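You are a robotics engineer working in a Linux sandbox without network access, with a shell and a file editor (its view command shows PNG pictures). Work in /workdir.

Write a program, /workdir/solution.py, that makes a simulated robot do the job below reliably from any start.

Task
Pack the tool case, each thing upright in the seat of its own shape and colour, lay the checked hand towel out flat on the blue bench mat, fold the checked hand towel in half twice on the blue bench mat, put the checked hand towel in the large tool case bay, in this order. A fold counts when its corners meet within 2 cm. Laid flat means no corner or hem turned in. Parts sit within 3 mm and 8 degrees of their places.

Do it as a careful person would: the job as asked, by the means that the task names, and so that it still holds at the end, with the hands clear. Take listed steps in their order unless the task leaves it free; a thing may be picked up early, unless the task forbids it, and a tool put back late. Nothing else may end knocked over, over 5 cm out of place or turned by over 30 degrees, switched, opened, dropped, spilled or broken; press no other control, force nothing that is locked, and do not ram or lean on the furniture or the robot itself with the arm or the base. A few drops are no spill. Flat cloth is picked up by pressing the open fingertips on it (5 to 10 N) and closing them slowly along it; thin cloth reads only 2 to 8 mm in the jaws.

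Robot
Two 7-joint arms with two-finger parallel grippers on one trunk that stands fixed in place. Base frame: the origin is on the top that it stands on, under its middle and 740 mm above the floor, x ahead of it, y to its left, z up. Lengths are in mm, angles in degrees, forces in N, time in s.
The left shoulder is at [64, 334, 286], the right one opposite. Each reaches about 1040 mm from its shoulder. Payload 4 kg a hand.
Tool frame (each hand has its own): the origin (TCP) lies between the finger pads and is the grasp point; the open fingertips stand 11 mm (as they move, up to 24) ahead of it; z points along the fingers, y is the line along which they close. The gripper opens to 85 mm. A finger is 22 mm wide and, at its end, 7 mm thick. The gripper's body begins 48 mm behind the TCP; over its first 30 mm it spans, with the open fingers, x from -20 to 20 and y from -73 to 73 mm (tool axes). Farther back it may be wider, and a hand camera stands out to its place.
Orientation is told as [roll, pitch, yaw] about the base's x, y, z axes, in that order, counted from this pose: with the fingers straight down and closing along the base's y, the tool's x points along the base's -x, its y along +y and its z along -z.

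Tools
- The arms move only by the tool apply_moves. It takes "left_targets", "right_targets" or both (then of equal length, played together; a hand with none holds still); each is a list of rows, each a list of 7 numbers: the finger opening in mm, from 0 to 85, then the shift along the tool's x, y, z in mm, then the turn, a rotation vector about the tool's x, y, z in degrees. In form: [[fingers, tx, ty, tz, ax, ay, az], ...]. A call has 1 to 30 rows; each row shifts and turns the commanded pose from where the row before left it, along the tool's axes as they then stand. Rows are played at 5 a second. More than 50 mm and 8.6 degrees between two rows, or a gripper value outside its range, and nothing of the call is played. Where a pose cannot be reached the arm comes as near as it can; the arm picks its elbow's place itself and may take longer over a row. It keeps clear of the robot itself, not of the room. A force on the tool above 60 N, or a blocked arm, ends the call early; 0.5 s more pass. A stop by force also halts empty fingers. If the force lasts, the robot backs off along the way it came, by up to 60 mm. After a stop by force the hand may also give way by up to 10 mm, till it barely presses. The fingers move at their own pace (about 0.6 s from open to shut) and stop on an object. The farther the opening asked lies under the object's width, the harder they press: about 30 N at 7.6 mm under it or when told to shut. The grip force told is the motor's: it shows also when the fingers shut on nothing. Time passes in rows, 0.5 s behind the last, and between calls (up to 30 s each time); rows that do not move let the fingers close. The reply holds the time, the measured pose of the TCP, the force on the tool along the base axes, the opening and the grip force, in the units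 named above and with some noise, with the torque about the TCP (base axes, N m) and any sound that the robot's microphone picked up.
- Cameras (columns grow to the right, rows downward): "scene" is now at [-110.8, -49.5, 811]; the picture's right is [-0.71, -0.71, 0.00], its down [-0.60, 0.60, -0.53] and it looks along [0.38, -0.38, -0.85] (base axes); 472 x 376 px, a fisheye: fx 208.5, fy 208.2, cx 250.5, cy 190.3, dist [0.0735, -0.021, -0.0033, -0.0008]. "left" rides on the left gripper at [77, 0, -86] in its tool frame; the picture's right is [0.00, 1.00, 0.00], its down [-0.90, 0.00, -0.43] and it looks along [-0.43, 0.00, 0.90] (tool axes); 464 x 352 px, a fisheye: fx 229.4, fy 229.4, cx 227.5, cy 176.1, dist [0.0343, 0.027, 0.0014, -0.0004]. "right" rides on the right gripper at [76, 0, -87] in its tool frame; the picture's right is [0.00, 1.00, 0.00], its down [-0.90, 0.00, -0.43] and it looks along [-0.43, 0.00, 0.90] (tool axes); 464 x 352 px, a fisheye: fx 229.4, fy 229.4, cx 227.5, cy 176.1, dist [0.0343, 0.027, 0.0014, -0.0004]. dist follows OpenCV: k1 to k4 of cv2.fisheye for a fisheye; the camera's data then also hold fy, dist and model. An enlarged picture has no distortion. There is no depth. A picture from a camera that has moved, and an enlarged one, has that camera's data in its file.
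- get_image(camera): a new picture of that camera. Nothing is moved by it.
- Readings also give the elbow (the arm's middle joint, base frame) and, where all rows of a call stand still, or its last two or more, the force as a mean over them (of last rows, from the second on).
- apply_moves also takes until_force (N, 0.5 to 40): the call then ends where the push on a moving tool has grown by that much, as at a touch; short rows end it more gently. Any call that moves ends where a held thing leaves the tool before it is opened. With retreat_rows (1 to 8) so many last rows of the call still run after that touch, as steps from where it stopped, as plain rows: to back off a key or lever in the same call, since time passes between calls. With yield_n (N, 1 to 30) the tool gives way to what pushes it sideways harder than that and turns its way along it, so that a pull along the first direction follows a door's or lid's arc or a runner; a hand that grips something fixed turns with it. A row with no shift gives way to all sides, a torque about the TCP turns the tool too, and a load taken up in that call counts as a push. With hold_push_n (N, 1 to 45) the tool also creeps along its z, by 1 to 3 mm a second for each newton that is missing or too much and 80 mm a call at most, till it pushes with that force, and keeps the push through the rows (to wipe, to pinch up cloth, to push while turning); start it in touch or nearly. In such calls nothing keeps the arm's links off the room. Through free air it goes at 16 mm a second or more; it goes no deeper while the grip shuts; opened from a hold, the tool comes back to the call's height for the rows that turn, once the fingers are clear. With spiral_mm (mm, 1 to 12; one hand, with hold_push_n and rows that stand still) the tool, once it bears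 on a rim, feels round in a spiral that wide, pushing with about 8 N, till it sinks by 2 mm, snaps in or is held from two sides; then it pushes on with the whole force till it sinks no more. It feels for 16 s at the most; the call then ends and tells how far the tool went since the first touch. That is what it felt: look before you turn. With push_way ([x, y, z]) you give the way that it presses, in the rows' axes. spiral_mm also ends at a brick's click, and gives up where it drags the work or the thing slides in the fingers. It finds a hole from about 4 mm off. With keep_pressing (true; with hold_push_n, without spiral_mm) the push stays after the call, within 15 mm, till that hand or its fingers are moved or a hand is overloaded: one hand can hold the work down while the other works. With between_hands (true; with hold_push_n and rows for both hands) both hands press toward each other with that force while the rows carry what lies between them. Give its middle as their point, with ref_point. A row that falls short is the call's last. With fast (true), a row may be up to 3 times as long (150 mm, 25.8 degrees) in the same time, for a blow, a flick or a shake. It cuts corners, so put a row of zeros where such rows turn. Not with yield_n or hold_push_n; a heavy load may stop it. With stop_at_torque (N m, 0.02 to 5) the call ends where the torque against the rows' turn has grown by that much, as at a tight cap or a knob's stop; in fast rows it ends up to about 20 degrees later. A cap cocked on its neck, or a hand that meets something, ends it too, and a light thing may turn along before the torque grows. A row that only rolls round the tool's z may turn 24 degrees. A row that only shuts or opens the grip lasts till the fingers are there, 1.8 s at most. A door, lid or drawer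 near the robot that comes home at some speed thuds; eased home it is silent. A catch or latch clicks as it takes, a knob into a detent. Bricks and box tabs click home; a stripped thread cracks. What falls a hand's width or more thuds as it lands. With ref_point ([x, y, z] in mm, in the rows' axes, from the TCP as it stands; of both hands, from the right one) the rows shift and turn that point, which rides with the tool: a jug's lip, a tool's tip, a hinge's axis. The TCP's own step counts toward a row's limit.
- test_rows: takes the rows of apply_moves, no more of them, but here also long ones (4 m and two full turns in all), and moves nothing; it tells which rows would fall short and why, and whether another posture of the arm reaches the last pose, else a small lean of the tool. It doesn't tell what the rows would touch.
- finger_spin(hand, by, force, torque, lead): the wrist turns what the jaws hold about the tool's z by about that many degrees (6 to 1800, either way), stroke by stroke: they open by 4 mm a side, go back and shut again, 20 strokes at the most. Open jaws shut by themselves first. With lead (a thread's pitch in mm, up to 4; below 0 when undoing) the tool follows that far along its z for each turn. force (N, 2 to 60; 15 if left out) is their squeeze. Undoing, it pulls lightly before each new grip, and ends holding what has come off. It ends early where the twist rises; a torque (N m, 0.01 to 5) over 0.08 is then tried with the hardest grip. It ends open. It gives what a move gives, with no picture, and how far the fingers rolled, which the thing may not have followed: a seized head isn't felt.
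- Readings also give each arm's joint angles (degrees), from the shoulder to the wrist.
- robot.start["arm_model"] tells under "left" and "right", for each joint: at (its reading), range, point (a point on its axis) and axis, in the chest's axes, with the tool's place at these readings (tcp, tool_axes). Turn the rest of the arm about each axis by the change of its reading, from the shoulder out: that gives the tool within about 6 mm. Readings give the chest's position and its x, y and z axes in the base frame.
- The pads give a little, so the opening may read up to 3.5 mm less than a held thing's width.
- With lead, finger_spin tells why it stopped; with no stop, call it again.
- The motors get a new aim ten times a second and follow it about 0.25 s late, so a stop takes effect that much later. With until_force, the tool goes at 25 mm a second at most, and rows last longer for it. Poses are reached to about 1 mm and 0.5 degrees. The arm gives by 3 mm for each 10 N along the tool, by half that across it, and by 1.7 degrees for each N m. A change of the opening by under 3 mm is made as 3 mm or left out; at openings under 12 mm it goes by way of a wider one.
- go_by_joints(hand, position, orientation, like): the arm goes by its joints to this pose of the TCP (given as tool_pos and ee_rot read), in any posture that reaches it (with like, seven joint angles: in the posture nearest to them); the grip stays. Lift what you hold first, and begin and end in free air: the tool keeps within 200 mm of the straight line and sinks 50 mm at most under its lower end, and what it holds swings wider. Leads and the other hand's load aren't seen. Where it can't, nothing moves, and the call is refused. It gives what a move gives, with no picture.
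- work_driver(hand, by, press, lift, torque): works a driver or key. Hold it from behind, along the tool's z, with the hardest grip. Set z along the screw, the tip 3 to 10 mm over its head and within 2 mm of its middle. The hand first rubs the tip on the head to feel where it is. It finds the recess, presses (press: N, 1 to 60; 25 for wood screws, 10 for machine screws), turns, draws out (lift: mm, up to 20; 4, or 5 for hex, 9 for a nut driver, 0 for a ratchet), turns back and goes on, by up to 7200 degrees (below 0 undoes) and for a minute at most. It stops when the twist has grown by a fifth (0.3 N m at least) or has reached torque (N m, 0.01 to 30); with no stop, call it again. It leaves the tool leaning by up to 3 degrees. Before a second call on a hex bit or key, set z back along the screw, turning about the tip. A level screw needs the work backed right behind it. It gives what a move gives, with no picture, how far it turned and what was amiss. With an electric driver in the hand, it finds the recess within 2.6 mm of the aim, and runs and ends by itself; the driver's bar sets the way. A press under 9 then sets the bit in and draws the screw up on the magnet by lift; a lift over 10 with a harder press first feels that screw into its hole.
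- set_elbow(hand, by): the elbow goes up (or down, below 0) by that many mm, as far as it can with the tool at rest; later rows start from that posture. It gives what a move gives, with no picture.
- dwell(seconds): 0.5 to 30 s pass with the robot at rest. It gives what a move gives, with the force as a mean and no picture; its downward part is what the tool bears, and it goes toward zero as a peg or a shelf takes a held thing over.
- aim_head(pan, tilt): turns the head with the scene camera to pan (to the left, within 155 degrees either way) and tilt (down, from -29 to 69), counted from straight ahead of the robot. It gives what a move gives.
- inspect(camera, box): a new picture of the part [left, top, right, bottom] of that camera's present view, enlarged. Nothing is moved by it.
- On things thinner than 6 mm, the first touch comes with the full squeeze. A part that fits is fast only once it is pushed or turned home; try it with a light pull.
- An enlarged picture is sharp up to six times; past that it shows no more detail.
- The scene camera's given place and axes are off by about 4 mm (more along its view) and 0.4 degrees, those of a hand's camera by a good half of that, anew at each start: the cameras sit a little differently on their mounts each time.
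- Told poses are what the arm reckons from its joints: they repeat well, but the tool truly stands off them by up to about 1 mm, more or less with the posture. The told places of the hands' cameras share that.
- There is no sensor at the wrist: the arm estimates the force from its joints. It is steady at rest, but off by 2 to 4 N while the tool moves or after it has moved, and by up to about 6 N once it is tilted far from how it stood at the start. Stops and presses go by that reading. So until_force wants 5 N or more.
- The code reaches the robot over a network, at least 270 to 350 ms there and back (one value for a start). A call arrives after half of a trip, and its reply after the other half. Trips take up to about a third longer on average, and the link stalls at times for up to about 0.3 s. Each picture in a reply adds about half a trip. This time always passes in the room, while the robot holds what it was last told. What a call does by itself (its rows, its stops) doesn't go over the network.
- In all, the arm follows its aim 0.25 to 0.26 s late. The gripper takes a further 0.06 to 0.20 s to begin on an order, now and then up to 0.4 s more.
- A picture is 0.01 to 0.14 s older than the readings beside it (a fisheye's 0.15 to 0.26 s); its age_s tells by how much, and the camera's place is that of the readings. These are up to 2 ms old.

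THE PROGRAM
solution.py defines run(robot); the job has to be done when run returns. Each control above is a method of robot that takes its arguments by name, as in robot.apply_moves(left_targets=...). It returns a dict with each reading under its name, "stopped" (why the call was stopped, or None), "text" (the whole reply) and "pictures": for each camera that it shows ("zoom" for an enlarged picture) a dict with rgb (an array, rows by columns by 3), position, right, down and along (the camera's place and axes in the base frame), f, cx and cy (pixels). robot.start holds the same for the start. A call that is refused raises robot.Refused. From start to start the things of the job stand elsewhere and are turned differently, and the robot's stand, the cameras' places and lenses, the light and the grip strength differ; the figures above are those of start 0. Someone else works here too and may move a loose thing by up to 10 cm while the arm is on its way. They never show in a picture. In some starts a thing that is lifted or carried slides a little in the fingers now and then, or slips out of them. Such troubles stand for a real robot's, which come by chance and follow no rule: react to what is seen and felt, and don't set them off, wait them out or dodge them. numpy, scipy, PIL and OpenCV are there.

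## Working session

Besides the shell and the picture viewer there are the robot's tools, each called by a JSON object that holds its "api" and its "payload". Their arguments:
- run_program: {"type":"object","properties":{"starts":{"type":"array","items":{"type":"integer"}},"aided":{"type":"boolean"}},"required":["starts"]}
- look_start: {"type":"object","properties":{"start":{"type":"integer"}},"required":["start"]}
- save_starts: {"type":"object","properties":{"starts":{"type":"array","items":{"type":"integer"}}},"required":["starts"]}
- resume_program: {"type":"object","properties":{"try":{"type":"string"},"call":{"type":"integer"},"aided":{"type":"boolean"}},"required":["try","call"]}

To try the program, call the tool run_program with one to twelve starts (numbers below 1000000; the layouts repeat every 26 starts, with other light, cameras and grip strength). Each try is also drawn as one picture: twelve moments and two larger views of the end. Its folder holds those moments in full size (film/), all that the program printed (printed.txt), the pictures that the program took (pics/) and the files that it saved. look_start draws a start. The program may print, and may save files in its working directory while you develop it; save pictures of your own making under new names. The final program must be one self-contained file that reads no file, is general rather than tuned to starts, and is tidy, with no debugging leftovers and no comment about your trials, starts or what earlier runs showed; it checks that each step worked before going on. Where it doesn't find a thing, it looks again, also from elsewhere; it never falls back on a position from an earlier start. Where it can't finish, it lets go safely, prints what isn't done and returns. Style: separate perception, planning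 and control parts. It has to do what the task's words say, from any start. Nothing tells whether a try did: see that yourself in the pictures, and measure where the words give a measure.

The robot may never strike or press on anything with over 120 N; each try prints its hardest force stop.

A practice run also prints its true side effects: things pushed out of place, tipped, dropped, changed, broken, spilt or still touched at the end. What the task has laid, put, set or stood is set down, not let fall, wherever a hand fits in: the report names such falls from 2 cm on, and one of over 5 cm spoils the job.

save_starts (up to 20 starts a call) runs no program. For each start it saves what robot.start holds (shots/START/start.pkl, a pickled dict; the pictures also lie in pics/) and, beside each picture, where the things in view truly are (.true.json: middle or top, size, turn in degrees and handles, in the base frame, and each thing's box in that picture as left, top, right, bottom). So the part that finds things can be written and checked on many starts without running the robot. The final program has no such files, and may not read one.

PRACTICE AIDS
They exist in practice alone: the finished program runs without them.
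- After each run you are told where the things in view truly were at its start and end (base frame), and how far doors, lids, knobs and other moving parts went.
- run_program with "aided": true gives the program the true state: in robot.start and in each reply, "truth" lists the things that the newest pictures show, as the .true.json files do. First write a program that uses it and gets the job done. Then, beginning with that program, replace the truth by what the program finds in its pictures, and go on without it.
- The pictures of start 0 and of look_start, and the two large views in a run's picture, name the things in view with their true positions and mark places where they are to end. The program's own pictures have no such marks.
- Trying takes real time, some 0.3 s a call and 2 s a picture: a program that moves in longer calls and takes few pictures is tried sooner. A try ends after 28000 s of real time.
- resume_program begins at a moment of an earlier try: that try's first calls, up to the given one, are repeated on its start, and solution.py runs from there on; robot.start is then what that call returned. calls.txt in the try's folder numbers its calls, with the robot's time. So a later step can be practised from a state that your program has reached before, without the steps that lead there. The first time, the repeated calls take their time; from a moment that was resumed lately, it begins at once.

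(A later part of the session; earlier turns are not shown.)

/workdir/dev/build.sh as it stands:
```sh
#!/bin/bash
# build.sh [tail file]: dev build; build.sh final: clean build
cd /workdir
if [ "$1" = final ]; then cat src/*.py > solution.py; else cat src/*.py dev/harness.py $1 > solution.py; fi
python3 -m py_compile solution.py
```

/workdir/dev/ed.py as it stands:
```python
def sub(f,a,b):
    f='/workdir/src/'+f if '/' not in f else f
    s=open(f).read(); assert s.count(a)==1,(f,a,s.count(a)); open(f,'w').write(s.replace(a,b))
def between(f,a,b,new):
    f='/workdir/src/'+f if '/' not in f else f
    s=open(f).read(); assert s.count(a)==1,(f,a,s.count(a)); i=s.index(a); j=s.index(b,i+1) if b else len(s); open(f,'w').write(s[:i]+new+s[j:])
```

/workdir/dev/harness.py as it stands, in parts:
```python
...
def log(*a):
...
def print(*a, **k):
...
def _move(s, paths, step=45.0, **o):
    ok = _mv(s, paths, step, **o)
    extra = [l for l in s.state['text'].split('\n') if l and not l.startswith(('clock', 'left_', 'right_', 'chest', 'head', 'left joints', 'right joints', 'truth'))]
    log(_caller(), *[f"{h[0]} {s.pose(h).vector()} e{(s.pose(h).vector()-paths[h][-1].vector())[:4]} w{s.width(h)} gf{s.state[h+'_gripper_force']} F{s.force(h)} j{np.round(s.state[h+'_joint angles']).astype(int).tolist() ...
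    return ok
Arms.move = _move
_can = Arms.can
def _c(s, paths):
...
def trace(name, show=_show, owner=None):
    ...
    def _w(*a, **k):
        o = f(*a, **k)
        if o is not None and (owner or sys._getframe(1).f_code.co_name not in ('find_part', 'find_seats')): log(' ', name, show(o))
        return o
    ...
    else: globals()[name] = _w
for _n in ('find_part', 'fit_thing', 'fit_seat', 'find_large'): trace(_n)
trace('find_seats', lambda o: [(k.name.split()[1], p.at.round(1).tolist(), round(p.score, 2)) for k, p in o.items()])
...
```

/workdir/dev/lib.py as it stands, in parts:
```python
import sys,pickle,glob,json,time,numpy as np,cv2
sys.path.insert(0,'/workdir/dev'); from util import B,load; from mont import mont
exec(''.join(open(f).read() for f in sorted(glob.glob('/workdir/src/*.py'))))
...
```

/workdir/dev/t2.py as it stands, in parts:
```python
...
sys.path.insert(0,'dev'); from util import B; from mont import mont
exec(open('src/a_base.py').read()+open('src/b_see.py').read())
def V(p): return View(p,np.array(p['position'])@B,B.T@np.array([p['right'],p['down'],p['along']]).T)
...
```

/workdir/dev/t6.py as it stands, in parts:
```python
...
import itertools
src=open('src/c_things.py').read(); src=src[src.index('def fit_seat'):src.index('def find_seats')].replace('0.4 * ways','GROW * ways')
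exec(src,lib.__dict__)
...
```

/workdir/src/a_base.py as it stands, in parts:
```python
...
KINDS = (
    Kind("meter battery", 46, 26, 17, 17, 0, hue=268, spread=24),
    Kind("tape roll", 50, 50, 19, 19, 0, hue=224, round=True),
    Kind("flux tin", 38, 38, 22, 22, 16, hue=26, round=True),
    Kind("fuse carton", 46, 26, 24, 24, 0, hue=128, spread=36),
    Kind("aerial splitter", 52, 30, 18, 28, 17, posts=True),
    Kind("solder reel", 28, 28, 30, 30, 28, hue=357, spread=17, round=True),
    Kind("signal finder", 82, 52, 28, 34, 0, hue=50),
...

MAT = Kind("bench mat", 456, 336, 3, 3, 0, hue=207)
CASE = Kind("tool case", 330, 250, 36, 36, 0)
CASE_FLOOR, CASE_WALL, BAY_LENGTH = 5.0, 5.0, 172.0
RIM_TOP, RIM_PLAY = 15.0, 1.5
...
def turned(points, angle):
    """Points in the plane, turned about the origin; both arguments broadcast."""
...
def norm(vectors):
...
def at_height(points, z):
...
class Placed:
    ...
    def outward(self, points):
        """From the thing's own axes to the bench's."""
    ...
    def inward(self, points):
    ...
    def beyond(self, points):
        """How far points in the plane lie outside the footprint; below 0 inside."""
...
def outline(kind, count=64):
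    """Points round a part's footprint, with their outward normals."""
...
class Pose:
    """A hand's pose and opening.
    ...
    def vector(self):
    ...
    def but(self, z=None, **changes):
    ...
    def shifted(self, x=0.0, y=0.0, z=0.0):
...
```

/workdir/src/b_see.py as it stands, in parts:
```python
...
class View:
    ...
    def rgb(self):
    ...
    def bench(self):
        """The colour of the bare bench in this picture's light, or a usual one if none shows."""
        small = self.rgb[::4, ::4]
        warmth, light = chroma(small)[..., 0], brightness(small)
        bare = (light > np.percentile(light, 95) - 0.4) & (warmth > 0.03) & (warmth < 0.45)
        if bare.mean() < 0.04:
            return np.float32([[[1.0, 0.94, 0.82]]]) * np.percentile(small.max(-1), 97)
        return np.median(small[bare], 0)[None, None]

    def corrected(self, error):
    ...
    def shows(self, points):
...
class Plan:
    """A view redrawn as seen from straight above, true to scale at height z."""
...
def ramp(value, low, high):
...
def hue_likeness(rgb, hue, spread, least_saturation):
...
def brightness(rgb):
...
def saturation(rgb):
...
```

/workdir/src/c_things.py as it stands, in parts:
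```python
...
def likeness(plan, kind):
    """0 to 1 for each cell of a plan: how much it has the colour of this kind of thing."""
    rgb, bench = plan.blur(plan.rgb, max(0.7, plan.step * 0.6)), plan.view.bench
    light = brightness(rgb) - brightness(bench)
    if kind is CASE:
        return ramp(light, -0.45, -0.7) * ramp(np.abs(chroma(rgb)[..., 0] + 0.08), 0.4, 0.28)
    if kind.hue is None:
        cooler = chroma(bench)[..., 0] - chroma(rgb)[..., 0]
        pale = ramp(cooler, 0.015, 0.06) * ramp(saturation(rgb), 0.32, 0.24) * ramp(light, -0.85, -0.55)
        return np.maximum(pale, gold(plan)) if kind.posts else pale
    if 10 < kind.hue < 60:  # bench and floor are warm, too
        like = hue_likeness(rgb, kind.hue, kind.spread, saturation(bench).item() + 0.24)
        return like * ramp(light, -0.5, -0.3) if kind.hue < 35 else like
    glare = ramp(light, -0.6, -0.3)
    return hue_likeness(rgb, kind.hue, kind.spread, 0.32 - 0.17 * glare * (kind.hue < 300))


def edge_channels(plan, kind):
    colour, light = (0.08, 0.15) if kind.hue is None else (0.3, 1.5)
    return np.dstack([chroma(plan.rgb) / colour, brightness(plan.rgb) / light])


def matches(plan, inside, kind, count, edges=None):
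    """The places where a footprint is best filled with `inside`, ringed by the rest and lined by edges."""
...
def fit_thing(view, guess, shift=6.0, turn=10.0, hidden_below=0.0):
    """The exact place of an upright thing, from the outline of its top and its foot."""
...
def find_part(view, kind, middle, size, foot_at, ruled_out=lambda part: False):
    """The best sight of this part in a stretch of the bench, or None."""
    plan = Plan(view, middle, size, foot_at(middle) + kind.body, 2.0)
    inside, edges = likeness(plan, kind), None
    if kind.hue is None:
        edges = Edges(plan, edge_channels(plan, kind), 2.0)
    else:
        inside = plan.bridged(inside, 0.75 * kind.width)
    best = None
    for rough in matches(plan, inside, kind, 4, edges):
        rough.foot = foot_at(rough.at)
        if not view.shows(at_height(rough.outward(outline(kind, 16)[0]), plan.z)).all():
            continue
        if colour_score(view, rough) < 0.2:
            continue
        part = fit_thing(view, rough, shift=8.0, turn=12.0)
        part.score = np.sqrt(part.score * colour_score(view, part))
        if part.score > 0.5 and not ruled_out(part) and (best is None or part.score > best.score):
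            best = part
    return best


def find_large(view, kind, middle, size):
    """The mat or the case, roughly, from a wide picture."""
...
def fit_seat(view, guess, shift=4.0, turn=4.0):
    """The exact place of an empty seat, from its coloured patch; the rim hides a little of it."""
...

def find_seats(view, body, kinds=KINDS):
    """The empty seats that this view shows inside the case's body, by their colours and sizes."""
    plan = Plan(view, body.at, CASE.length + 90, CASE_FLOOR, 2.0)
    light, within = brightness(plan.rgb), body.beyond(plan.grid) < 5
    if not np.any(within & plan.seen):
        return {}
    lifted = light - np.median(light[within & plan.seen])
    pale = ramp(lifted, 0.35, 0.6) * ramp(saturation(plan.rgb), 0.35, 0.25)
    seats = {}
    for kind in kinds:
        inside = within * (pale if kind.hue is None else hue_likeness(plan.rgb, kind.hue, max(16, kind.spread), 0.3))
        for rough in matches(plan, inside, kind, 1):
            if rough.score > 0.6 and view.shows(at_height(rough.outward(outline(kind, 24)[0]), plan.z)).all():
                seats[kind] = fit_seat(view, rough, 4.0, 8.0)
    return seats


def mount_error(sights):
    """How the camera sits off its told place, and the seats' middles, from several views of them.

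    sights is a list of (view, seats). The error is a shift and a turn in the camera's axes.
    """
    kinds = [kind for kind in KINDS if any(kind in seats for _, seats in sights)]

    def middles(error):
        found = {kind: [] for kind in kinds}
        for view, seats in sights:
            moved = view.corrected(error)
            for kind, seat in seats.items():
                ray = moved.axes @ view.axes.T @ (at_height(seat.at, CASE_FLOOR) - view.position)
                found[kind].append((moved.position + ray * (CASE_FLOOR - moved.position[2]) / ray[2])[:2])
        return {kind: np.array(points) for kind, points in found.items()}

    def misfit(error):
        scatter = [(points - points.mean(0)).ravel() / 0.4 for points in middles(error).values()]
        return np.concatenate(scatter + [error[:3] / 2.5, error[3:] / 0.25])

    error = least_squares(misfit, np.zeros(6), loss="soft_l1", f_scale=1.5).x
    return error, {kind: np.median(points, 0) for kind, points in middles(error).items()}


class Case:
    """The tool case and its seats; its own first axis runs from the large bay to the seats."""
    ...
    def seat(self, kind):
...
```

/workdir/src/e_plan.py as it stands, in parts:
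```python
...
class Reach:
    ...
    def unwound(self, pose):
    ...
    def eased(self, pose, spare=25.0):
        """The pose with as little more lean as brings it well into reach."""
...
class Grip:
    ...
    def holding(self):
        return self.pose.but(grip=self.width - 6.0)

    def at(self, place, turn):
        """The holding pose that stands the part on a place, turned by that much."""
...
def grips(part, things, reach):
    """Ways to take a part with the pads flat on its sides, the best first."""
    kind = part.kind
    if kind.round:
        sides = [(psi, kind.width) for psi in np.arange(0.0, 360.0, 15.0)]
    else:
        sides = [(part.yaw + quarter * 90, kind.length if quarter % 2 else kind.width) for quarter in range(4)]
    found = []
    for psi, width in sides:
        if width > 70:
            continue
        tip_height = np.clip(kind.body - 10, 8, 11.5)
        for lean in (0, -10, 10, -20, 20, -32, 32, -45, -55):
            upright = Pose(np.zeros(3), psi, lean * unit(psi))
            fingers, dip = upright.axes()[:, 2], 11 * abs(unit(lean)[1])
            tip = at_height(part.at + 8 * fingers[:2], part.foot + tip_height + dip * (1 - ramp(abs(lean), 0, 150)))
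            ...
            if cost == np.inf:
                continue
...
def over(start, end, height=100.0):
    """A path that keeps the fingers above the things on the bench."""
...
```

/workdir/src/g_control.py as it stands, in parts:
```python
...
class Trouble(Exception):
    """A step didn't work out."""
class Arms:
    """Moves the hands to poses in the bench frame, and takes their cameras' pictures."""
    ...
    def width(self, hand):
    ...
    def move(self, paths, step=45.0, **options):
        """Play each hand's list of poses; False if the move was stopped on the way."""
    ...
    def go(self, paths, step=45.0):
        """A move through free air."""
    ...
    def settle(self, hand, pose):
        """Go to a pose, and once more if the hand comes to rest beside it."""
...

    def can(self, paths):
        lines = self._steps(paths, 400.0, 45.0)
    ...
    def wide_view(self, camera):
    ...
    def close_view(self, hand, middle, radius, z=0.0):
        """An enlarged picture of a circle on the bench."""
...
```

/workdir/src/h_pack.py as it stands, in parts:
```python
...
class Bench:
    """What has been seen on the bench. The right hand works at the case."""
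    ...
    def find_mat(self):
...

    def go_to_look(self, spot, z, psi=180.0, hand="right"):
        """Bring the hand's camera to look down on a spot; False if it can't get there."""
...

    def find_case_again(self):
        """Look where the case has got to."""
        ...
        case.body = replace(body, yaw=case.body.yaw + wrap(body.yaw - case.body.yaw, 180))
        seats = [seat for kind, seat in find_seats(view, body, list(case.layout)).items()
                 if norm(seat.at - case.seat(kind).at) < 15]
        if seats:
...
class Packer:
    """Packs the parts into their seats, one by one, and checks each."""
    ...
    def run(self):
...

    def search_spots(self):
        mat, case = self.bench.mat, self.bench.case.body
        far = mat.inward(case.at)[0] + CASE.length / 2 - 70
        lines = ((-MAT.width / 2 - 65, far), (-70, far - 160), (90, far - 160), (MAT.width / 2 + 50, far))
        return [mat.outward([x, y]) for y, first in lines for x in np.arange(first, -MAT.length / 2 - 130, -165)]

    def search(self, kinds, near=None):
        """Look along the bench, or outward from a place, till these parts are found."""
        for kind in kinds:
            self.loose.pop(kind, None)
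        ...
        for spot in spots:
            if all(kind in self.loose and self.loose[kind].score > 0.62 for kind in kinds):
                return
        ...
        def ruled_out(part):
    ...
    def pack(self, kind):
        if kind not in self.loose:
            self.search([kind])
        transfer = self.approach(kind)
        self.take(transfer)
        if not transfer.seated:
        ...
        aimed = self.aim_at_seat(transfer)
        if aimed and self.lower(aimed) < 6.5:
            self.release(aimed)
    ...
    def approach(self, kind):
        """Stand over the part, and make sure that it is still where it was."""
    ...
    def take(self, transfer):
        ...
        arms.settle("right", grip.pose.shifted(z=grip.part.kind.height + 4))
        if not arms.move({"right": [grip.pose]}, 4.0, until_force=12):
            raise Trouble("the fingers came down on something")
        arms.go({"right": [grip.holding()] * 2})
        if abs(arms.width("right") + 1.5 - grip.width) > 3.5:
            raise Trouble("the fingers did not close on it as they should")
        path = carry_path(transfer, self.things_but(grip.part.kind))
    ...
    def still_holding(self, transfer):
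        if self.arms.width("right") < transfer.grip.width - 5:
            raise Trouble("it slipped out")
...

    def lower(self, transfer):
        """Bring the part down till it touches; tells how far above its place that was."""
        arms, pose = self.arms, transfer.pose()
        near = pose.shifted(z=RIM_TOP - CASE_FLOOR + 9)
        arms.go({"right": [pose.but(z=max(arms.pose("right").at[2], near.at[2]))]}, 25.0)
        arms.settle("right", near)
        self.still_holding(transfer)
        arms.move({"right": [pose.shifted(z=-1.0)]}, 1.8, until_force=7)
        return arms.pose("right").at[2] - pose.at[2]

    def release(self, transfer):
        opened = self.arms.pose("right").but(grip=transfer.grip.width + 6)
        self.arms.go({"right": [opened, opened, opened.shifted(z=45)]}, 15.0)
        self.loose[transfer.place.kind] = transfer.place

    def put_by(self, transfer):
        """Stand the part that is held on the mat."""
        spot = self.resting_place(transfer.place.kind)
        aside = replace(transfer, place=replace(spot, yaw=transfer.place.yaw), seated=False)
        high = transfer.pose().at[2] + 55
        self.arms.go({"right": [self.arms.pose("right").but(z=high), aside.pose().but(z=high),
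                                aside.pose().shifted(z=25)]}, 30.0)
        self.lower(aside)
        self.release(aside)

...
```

```bash
cd /workdir; python3 - <<'EOF'
import sys; sys.path.insert(0,'dev')
from ed import *
sub('a_base.py','hue=224, round','hue=230, round')
sub('a_base.py','hue=26, round','hue=30, spread=14, round')
sub('a_base.py','hue=50)','hue=53, spread=15)')
sub('a_base.py','hue=357, spread=17','hue=359, spread=16')
sub('a_base.py','hue=207)','hue=209)')
sub('c_things.py','kind.spread, saturation(bench).item() + 0.24)','kind.spread, saturation(bench).item() + 0.24 - 0.11 * ramp(rgb.max(-1), 225, 250))')
sub('c_things.py','''    colour, light = (0.08, 0.15) if kind.hue is None else (0.3, 1.5)''','''    colour, light = (0.08, 0.15) if kind.hue is None else (np.float32([0.3, 0.2]), 1.5)''')
sub('c_things.py','''        if part.score > 0.5 and not ruled_out(part) and (best is None or part.score > best.score):''','''        sure = part.score > (0.6 if kind.hue is None else 0.48)
        if sure and not ruled_out(part) and (best is None or part.score > best.score):''')
between('c_things.py','def find_seats(','def mount_error','''def shows_seat(view, seat):
    return view.shows(at_height(seat.outward(outline(seat.kind, 24)[0]), CASE_FLOOR)).all()


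def find_seats(view, body):
    """The empty seats that this view shows inside the case's body, by their colours and sizes."""
    plan = Plan(view, body.at, CASE.length + 90, CASE_FLOOR, 2.0)
    light, free = brightness(plan.rgb), body.beyond(plan.grid) < 5
    if not np.any(free & plan.seen):
        return {}
    lifted = light - np.median(light[free & plan.seen])
    pale = ramp(lifted, 0.35, 0.6) * ramp(saturation(plan.rgb), 0.35, 0.25)
    seats = {}
    for kind in sorted(KINDS, key=lambda kind: (kind.hue is None, -kind.length)):
        colour = pale if kind.hue is None else hue_likeness(plan.rgb, kind.hue, max(16, kind.spread), 0.3)
        for rough in matches(plan, free * colour, kind, 1):
            if rough.score > 0.6 and shows_seat(view, rough):
                seats[kind] = fit_seat(view, rough, 4.0, 8.0)
                free &= seats[kind].beyond(plan.grid) > 2
    return seats


''')
sub('e_plan.py','''        return self.pose.but(grip=self.width - 6.0)''','''        return self.pose.but(grip=self.width - 10.0)''')
sub('e_plan.py','np.clip(kind.body - 10, 8, 11.5)','np.clip(kind.body - 10, 8.5, 11.5)')
sub('g_control.py','''    def can(self, paths):''','''    def raise_elbow(self, hand):
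        """Undo the sideways drift of the elbow that long ways leave behind."""
        if abs(self.state[hand + "_joint angles"][2]) > 25:
            try:
                self.state = self.robot.set_elbow(hand=hand, by=150)
            except self.robot.Refused:
                pass

    def can(self, paths):''')
between('h_pack.py','    def go_to_look(self','    def find_case_again','''    def park(self, hand):
        """Draw a hand back, high up before its shoulder."""
        arms, reach = self.arms, self.arms.reach[hand]
        spot = reach.shoulder[:2] + (270, 0 if hand == "left" else -30)
        arms.go({hand: over(arms.pose(hand), reach.unwound(Pose(at_height(spot, 330), 180.0)), 200)})
        arms.raise_elbow(hand)

    def go_to_look(self, spot, z, psi=180.0, hand="right"):
        """Bring the hand's camera to look down on a spot; False if it can't get there."""
        arms, reach = self.arms, self.arms.reach[hand]
        pose = reach.eased(reach.unwound(Pose(at_height(spot, z), psi, grip=arms.grip[hand])))
        path = over(arms.pose(hand), pose)
        if not arms.can({hand: path}):
            return False
        arms.go({hand: path})
        arms.raise_elbow(hand)
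        return True

    def find_case(self):
        """Find the case and its seats; seeing them from all sides also shows how the camera sits."""
        arms = self.arms
        for offset in ((300, -75), (450, -75), (300, 75), (0, -200)):
            if not self.go_to_look(self.mat.outward(offset), 330, 270):
                continue
            view = arms.wide_view("right")
            body = find_large(view, CASE, view.position[:2], 1000)
            seats = find_seats(view, body) if body else {}
            if len(seats) >= 3:
                break
        else:
            raise Trouble("the tool case is not to be seen")
        overview, middle = view, np.mean([seat.at for seat in seats.values()], 0)
        seats.update(find_seats(arms.close_view("right", middle, 160, CASE_FLOOR), body))
        sights = []
        for offset, z, psi in (((0, 0), 150, 270), ((-25, 60), 110, 190), ((-25, -60), 110, 170), ((0, 0), 150, 90)):
            if self.go_to_look(middle + offset, z, psi):
                view = arms.close_view("right", middle + offset, z, CASE_FLOOR)
                sights.append((view, {kind: fit_seat(view, seat, 6.0) for kind, seat in seats.items()
                                      if shows_seat(view, seat)}))
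        error, middles = mount_error(sights)
        arms.camera_error["right"] = error
        overview = overview.corrected(error)
        self.mat = fit_thing(overview, self.mat, 15.0, 2.5)
        self.case = Case(fit_thing(overview, body, 15.0, 4.0),
                         {kind: replace(seats[kind], at=at) for kind, at in middles.items()})

''')
sub('h_pack.py','''find_seats(view, body, list(case.layout)).items()
                 if norm(''','''find_seats(view, body).items()
                 if kind in case.layout and norm(''')
between('h_pack.py','    def search_spots(self):','    def search(self','''    def search_spots(self):
        """Lines of spots along the bench, from the case toward the robot."""
        mat, case = self.bench.mat, self.bench.case.body
        far = mat.inward(case.at)[0] + CASE.length / 2 - 70
        spots = [mat.outward([x, y]) for y in (-MAT.width / 2 - 65, -70, 90)
                 for x in np.arange(far, -MAT.length / 2, -165)]
        return [spot for spot in spots if spot[0] > self.reach.shoulder[0] + 100]

''')
sub('h_pack.py','self.loose[kind].score > 0.62','self.loose[kind].score > 0.55')
sub('h_pack.py','''        if aimed and self.lower(aimed) < 6.5:''','''        if aimed and self.insert(aimed):''')
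sub('h_pack.py','''            self.search([kind])
        transfer = self.approach(kind)''','''            self.search([kind])
        self.arms.raise_elbow("right")
        transfer = self.approach(kind)''')
between('h_pack.py','    def lower(self, transfer):','    def release(','''    def lower(self, transfer):
        """Bring the part down till it touches; tells how far above its place that was."""
        arms, pose = self.arms, transfer.pose()
        near = pose.shifted(z=RIM_TOP - CASE_FLOOR + 7)
        if norm((arms.pose("right").at - pose.at)[:2]) > 5:
            arms.go({"right": [pose.but(z=max(arms.pose("right").at[2], near.at[2]))]}, 25.0)
        arms.settle("right", near)
        self.still_holding(transfer)
        arms.move({"right": [pose.shifted(z=-1.0)]}, 1.8, until_force=7)
        self.still_holding(transfer)
        return arms.pose("right").at[2] - pose.at[2]

    def insert(self, transfer):
        """Lower the part to the floor of its seat, feeling for the way past the rim."""
        psi = transfer.pose().psi
        for shift in ((0, 0), (1.8, 0), (-1.8, 0), (0, 1.5), (0, -1.5), (3.6, 0), (-3.6, 0)):
            place = replace(transfer.place, at=transfer.place.at + turned(np.array(shift, float), psi))
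            short = self.lower(replace(transfer, place=place))
            if not 6 < short < 12:
                return short < 3
            self.arms.go({"right": [self.arms.pose("right").shifted(z=6)]})
        return False

''')
sub('h_pack.py','''        if not arms.move({"right": [grip.pose]}, 4.0, until_force=12):
            raise Trouble("the fingers came down on something")
        arms.go({"right": [grip.holding()] * 2})
        if abs(arms.width("right") + 1.5 - grip.width) > 3.5:
''','''        if not arms.move({"right": [grip.pose]}, 4.0, until_force=12):
            raise Trouble("the fingers came down on something")
        arms.go({"right": [grip.holding()] * 2})
        if not -6 < arms.width("right") - grip.width < 2:
''')
sub('h_pack.py','< transfer.grip.width - 5:','< transfer.grip.width - 7:')
EOF
cat > dev/tail_pack.py <<'EOF'
trace('lower',lambda h:f'contact {h:.1f}',Packer)
def dev(robot):
    arms=Arms(robot); bench=Bench(arms); bench.find_mat(); bench.park('left'); bench.find_case()
    print('left',[k.name for k in Packer(bench).run()])
EOF
python3 - <<'EOF'
import sys; sys.path.insert(0,'/workdir/dev')
from ed import *
sub('dev/harness.py',"'fit_thing', 'fit_seat', 'find_large'","'fit_thing', 'fit_seat', 'find_large'")
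sub('dev/harness.py',"not in ('find_part', 'find_seats')","not in ('find_part', 'find_seats', '<dictcomp>', 'find_case') or name == 'mount_error'")
sub('dev/harness.py',"s.state['stopped'] or '', *extra)","(s.state['stopped'] or '')[:90], *[e[:150] for e in extra if not e.startswith('stopped')])")
sub('dev/harness.py',"_can = Arms.can","""_re = Arms.raise_elbow
def _r(s, h):
    a = s.state[h+'_joint angles']; _re(s, h); b = s.state[h+'_joint angles']
    if a is not b: log('elbow', h, np.round(a), np.round(b), s.pose(h).vector())
Arms.raise_elbow = _r
_can = Arms.can""")
EOF
dev/build.sh dev/tail_pack.py; python3 dev/t8.py 018_start1:34:finder 018_start0:112:roll 018_start0:116:roll  | sed -E 's/(\.[0-9]{2})[0-9]+/\1/g; s/Kind\([^)]*\)//' | cut -d']' -f7-; python3 dev/t7.py 018_start{1,2,3,5} | sed -E 's/np.float(32|64)//g' | awk '{print}' | cut -c1-120
```

```text
 [254. 252. 218.] col 0.89 edge 0.49 [ 0.36 -0.05] Placed(kind=, at=array([ 577.73, -196.78]), yaw=np.float64(90.38), foot=0, score=np.float32(0.66))
 [203.   190.82 166.46] col 0.99 edge 0.42 [0.58 0.1 ] Placed(kind=, at=array([576.88,   2.97]), yaw=np.float64(0.0), foot=4, score=np.float32(0.65))
 [189. 175. 150.] col 0.98 edge 0.38 [ 0.54 -0.1 ] Placed(kind=, at=array([576.82,   2.79]), yaw=np.float64(0.0), foot=4, score=np.float32(0.62))
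0096.pkl meter battery [ 912.55 -202.68    9.  ] (array([-0.49,  0.42]), (0.3), (0.75), (0.99))
0113.pkl tape roll [ 805.24 -169.6    10.  ] (array([-1.06,  0.66]), (26.3), (0.8), (1.0))
0130.pkl flux tin [ 513.12 -185.78   11.  ] (array([-0.17, -0.01]), (-2.7), (0.81), (0.94))
0138.pkl fuse carton [ 646.07 -182.22   12.  ] (array([-0.72,  0.06]), (0.0), (0.78), (1.0))
0146.pkl aerial splitter [ 722.5 -171.3   14. ] (array([-0.14, -0.23]), (-0.3), (0.77), (0.92))
0168.pkl solder reel [ 433.26 -177.59   15.  ] (array([0.04, 0.09]), (-64.7), (0.81), (0.91))
0194.pkl aerial splitter [577.02   2.69  17.  ] (array([ 0.31, -0.44]), (0.7), (0.88), (0.93))
0207.pkl power adaptor [ 991.89 -174.8    23.  ] (array([0.17, 0.3 ]), (0.5), (0.81), (0.98))
0241.pkl aerial splitter [575.61   2.7   17.  ] (array([0.04, 0.32]), (0.5), (0.88), (0.92))
0271.pkl aerial splitter [577.03   4.11  17.  ] (array([-0.67,  0.1 ]), (0.5), (0.87), (0.92))
0299.pkl aerial splitter [576.32   3.4   17.  ] (array([0.42, 0.67]), (0.3), (0.87), (0.91))
0445.pkl signal finder [ 575.24 -205.9    17.  ] (array([-0.44, -0.1 ]), (-0.2), (0.81), (1.0))
0096.pkl meter battery [ 922.7  -170.38    9.  ] (array([ 1.22, -0.21]), (0.2), (0.69), (1.0))
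0115.pkl tape roll [ 823.98 -206.49   10.  ] (array([ 0.43, -0.21]), (53.6), (0.81), (1.0))
0132.pkl flux tin [ 412.71 -150.97   11.  ] (array([1.89, 1.45]), (57.6), (0.69), (0.98))
0156.pkl fuse carton [ 775.38 -138.98   12.  ] (array([ 0.09, -0.3 ]), (-0.2), (0.77), (1.0))
0173.pkl aerial splitter [ 683.23 -202.63   14.  ] (array([ 0.34, -0.11]), (-0.2), (0.77), (0.86))
0190.pkl flux tin [576.96   7.28  14.  ] (array([0.41, 0.51]), (-31.4), (0.9), (1.0))
0207.pkl solder reel [ 494.16 -168.02   15.  ] (array([ 1.27, -0.39]), (-79.4), (0.8), (0.88))
0225.pkl signal finder [ 582.74 -192.09   17.  ] (array([ 0.82, -1.52]), (0.2), (0.75), (1.0))
0243.pkl power adaptor [ 990.67 -181.17   23.  ] (array([ 1.2 , -0.44]), (0.5), (0.81), (0.97))
0042.pkl meter battery [ 919.84 -156.89    9.  ] (array([0.05, 1.17]), (0.4), (0.75), (0.99))
0059.pkl tape roll [ 844.15 -209.87   10.  ] (array([-0.42, -0.34]), (11.0), (0.83), (1.0))
0070.pkl flux tin [ 638.38 -206.2    11.  ] (array([-0.66, -0.49]), (82.0), (0.83), (0.96))
0087.pkl fuse carton [ 773.44 -194.27   12.  ] (array([-0.3 , -0.41]), (0.4), (0.77), (1.0))
runs/018_start3/views/0105.pkl none
0109.pkl tape roll [ 848.4  -191.49   10.  ] (array([-1.06, -0.2 ]), (15.0), (0.83), (1.0))
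0126.pkl aerial splitter [ 702.75 -167.35   14.  ] (array([-0.51, -0.49]), (0.2), (0.75), (0.86))
0143.pkl signal finder [ 551.42 -185.63   17.  ] (array([ 0.03, -0.33]), (0.5), (0.78), (1.0))
0160.pkl solder reel [ 413.54 -170.69   15.  ] (array([ 0.54, -0.61]), (-32.0), (0.84), (0.98))
0180.pkl power adaptor [1001.86 -168.26   23.  ] (array([ 0.1 , -0.84]), (0.2), (0.74), (1.0))
0192.pkl power adaptor [575.59   5.27  26.  ] None
0042.pkl meter battery [ 877.8  -181.77    9.  ] (array([-0.5 , -0.33]), (-0.7), (0.77), (1.0))
0060.pkl tape roll [ 813.44 -168.43   10.  ] (array([-1.17, -0.7 ]), (86.9), (0.82), (1.0))
0080.pkl flux tin [ 631.09 -223.87   11.  ] (array([ 0.16, -0.38]), (-25.1), (0.84), (0.96))
0099.pkl fuse carton [ 756.94 -213.78   12.  ] (array([ 0.15, -0.61]), (-1.1), (0.78), (1.0))
0118.pkl aerial splitter [ 713.81 -215.97   14.  ] (array([-0.28,  0.22]), (-0.1), (0.77), (0.92))
0127.pkl solder reel [ 480.47 -219.16   15.  ] (array([-0.23,  0.18]), (65.9), (0.82), (0.9))
0145.pkl signal finder [ 563.17 -199.94   17.  ] (array([0.  , 0.33]), (-0.9), (0.79), (0.99))
runs/018_start5/views/0163.pkl none
0171.pkl aerial splitter [ 655.13 -221.01   14.  ] (array([0.07, 0.5 ]), (-0.5), (0.79), (0.93))
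0188.pkl power adaptor [ 966.18 -175.27   23.  ] (array([-0.2, -0.8]), (-0.5), (0.78), (0.99))
```

```bash
cd /workdir; python3 dev/t8.py 018_start3:192:adaptor 018_start3:180:adaptor  018_start1:194:splitter 018_start1:207:adaptor| sed -E 's/(\.[0-9]{2})[0-9]+/\1/g; s/Kind\([^)]*\)//'
```

```text
adaptor [575.59   5.27  26.   179.96   0.  ] [[10.82, 0.06, 201.92], [16.49, 0.08, 242.75], [28.28, 0.10, 254.97]] around [212.28   0.51 182.87] [243. 226. 220.] col 0.15 edge 0.84 [ 0.72 -0.1 ] None
adaptor [1001.86 -168.26   23.     94.96    0.  ] [[13.07, 0.09, 186.20], [16.98, 0.10, 225.58], [20.08, 0.11, 252.51]] around [ 29.41   0.23 158.88] [215. 192. 169.] col 0.99 edge 0.55 [ 0.1  -0.85] Placed(kind=, at=array([1001.96, -169.13]), yaw=np.float64(95.07), foot=0, score=np.float32(0.74))
splitter [577.02   2.69  17.    -0.29   0.  ] [[44.31, 0.02, 118.38], [180.58, 0.07, 164.84], [205.06, 0.71, 202.71]] around [208.94   0.55 194.22] [219.   205.86 179.58] col 0.91 edge 0.83 [ 0.27 -0.48] Placed(kind=, at=array([577.32,   2.2 ]), yaw=np.float64(0.09), foot=3, score=np.float32(0.87))
adaptor [ 991.89 -174.8    23.    187.71    0.  ] [[56.30, 0.00, 161.14], [107.68, 0.02, 237.60], [193.11, 0.06, 255.0]] around [ 48.35   0.15 186.11] [233. 226. 197.] col 0.98 edge 0.66 [0.13 0.29] Placed(kind=, at=array([ 992.01, -174.51]), yaw=np.float64(8.17), foot=0, score=np.float32(0.80))
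```

View /workdir/view/a.png

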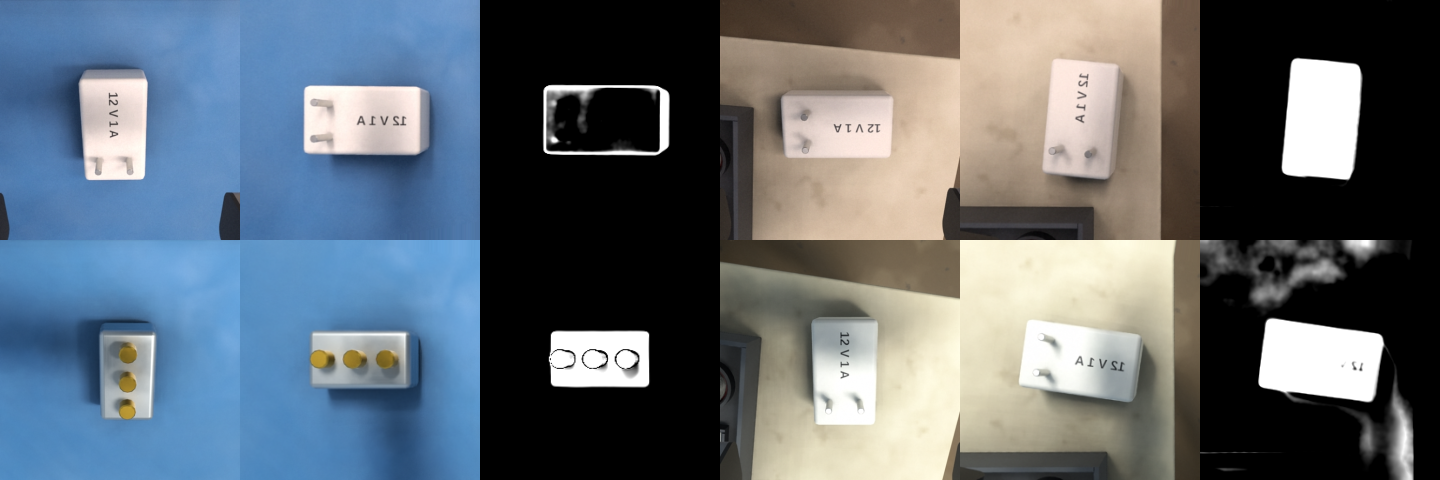

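```bash
cd /workdir; python3 - <<'EOF'
import sys; sys.path.insert(0,'/workdir/dev')
from ed import *
sub('b_see.py','''bare.mean() < 0.04:
            return np.float32([[[1.0, 0.94, 0.82]]])''','''bare.mean() < 0.17:
            return np.float32([[[1.0, 0.92, 0.76]]])''')
EOF
python3 dev/t7.py 018_start{0,1,2,3,5} | grep -c None;  python3 dev/t7.py 018_start{0,1,2,3,5} | grep None; dev/build.sh dev/tail_pack.py
```

```text
0
```

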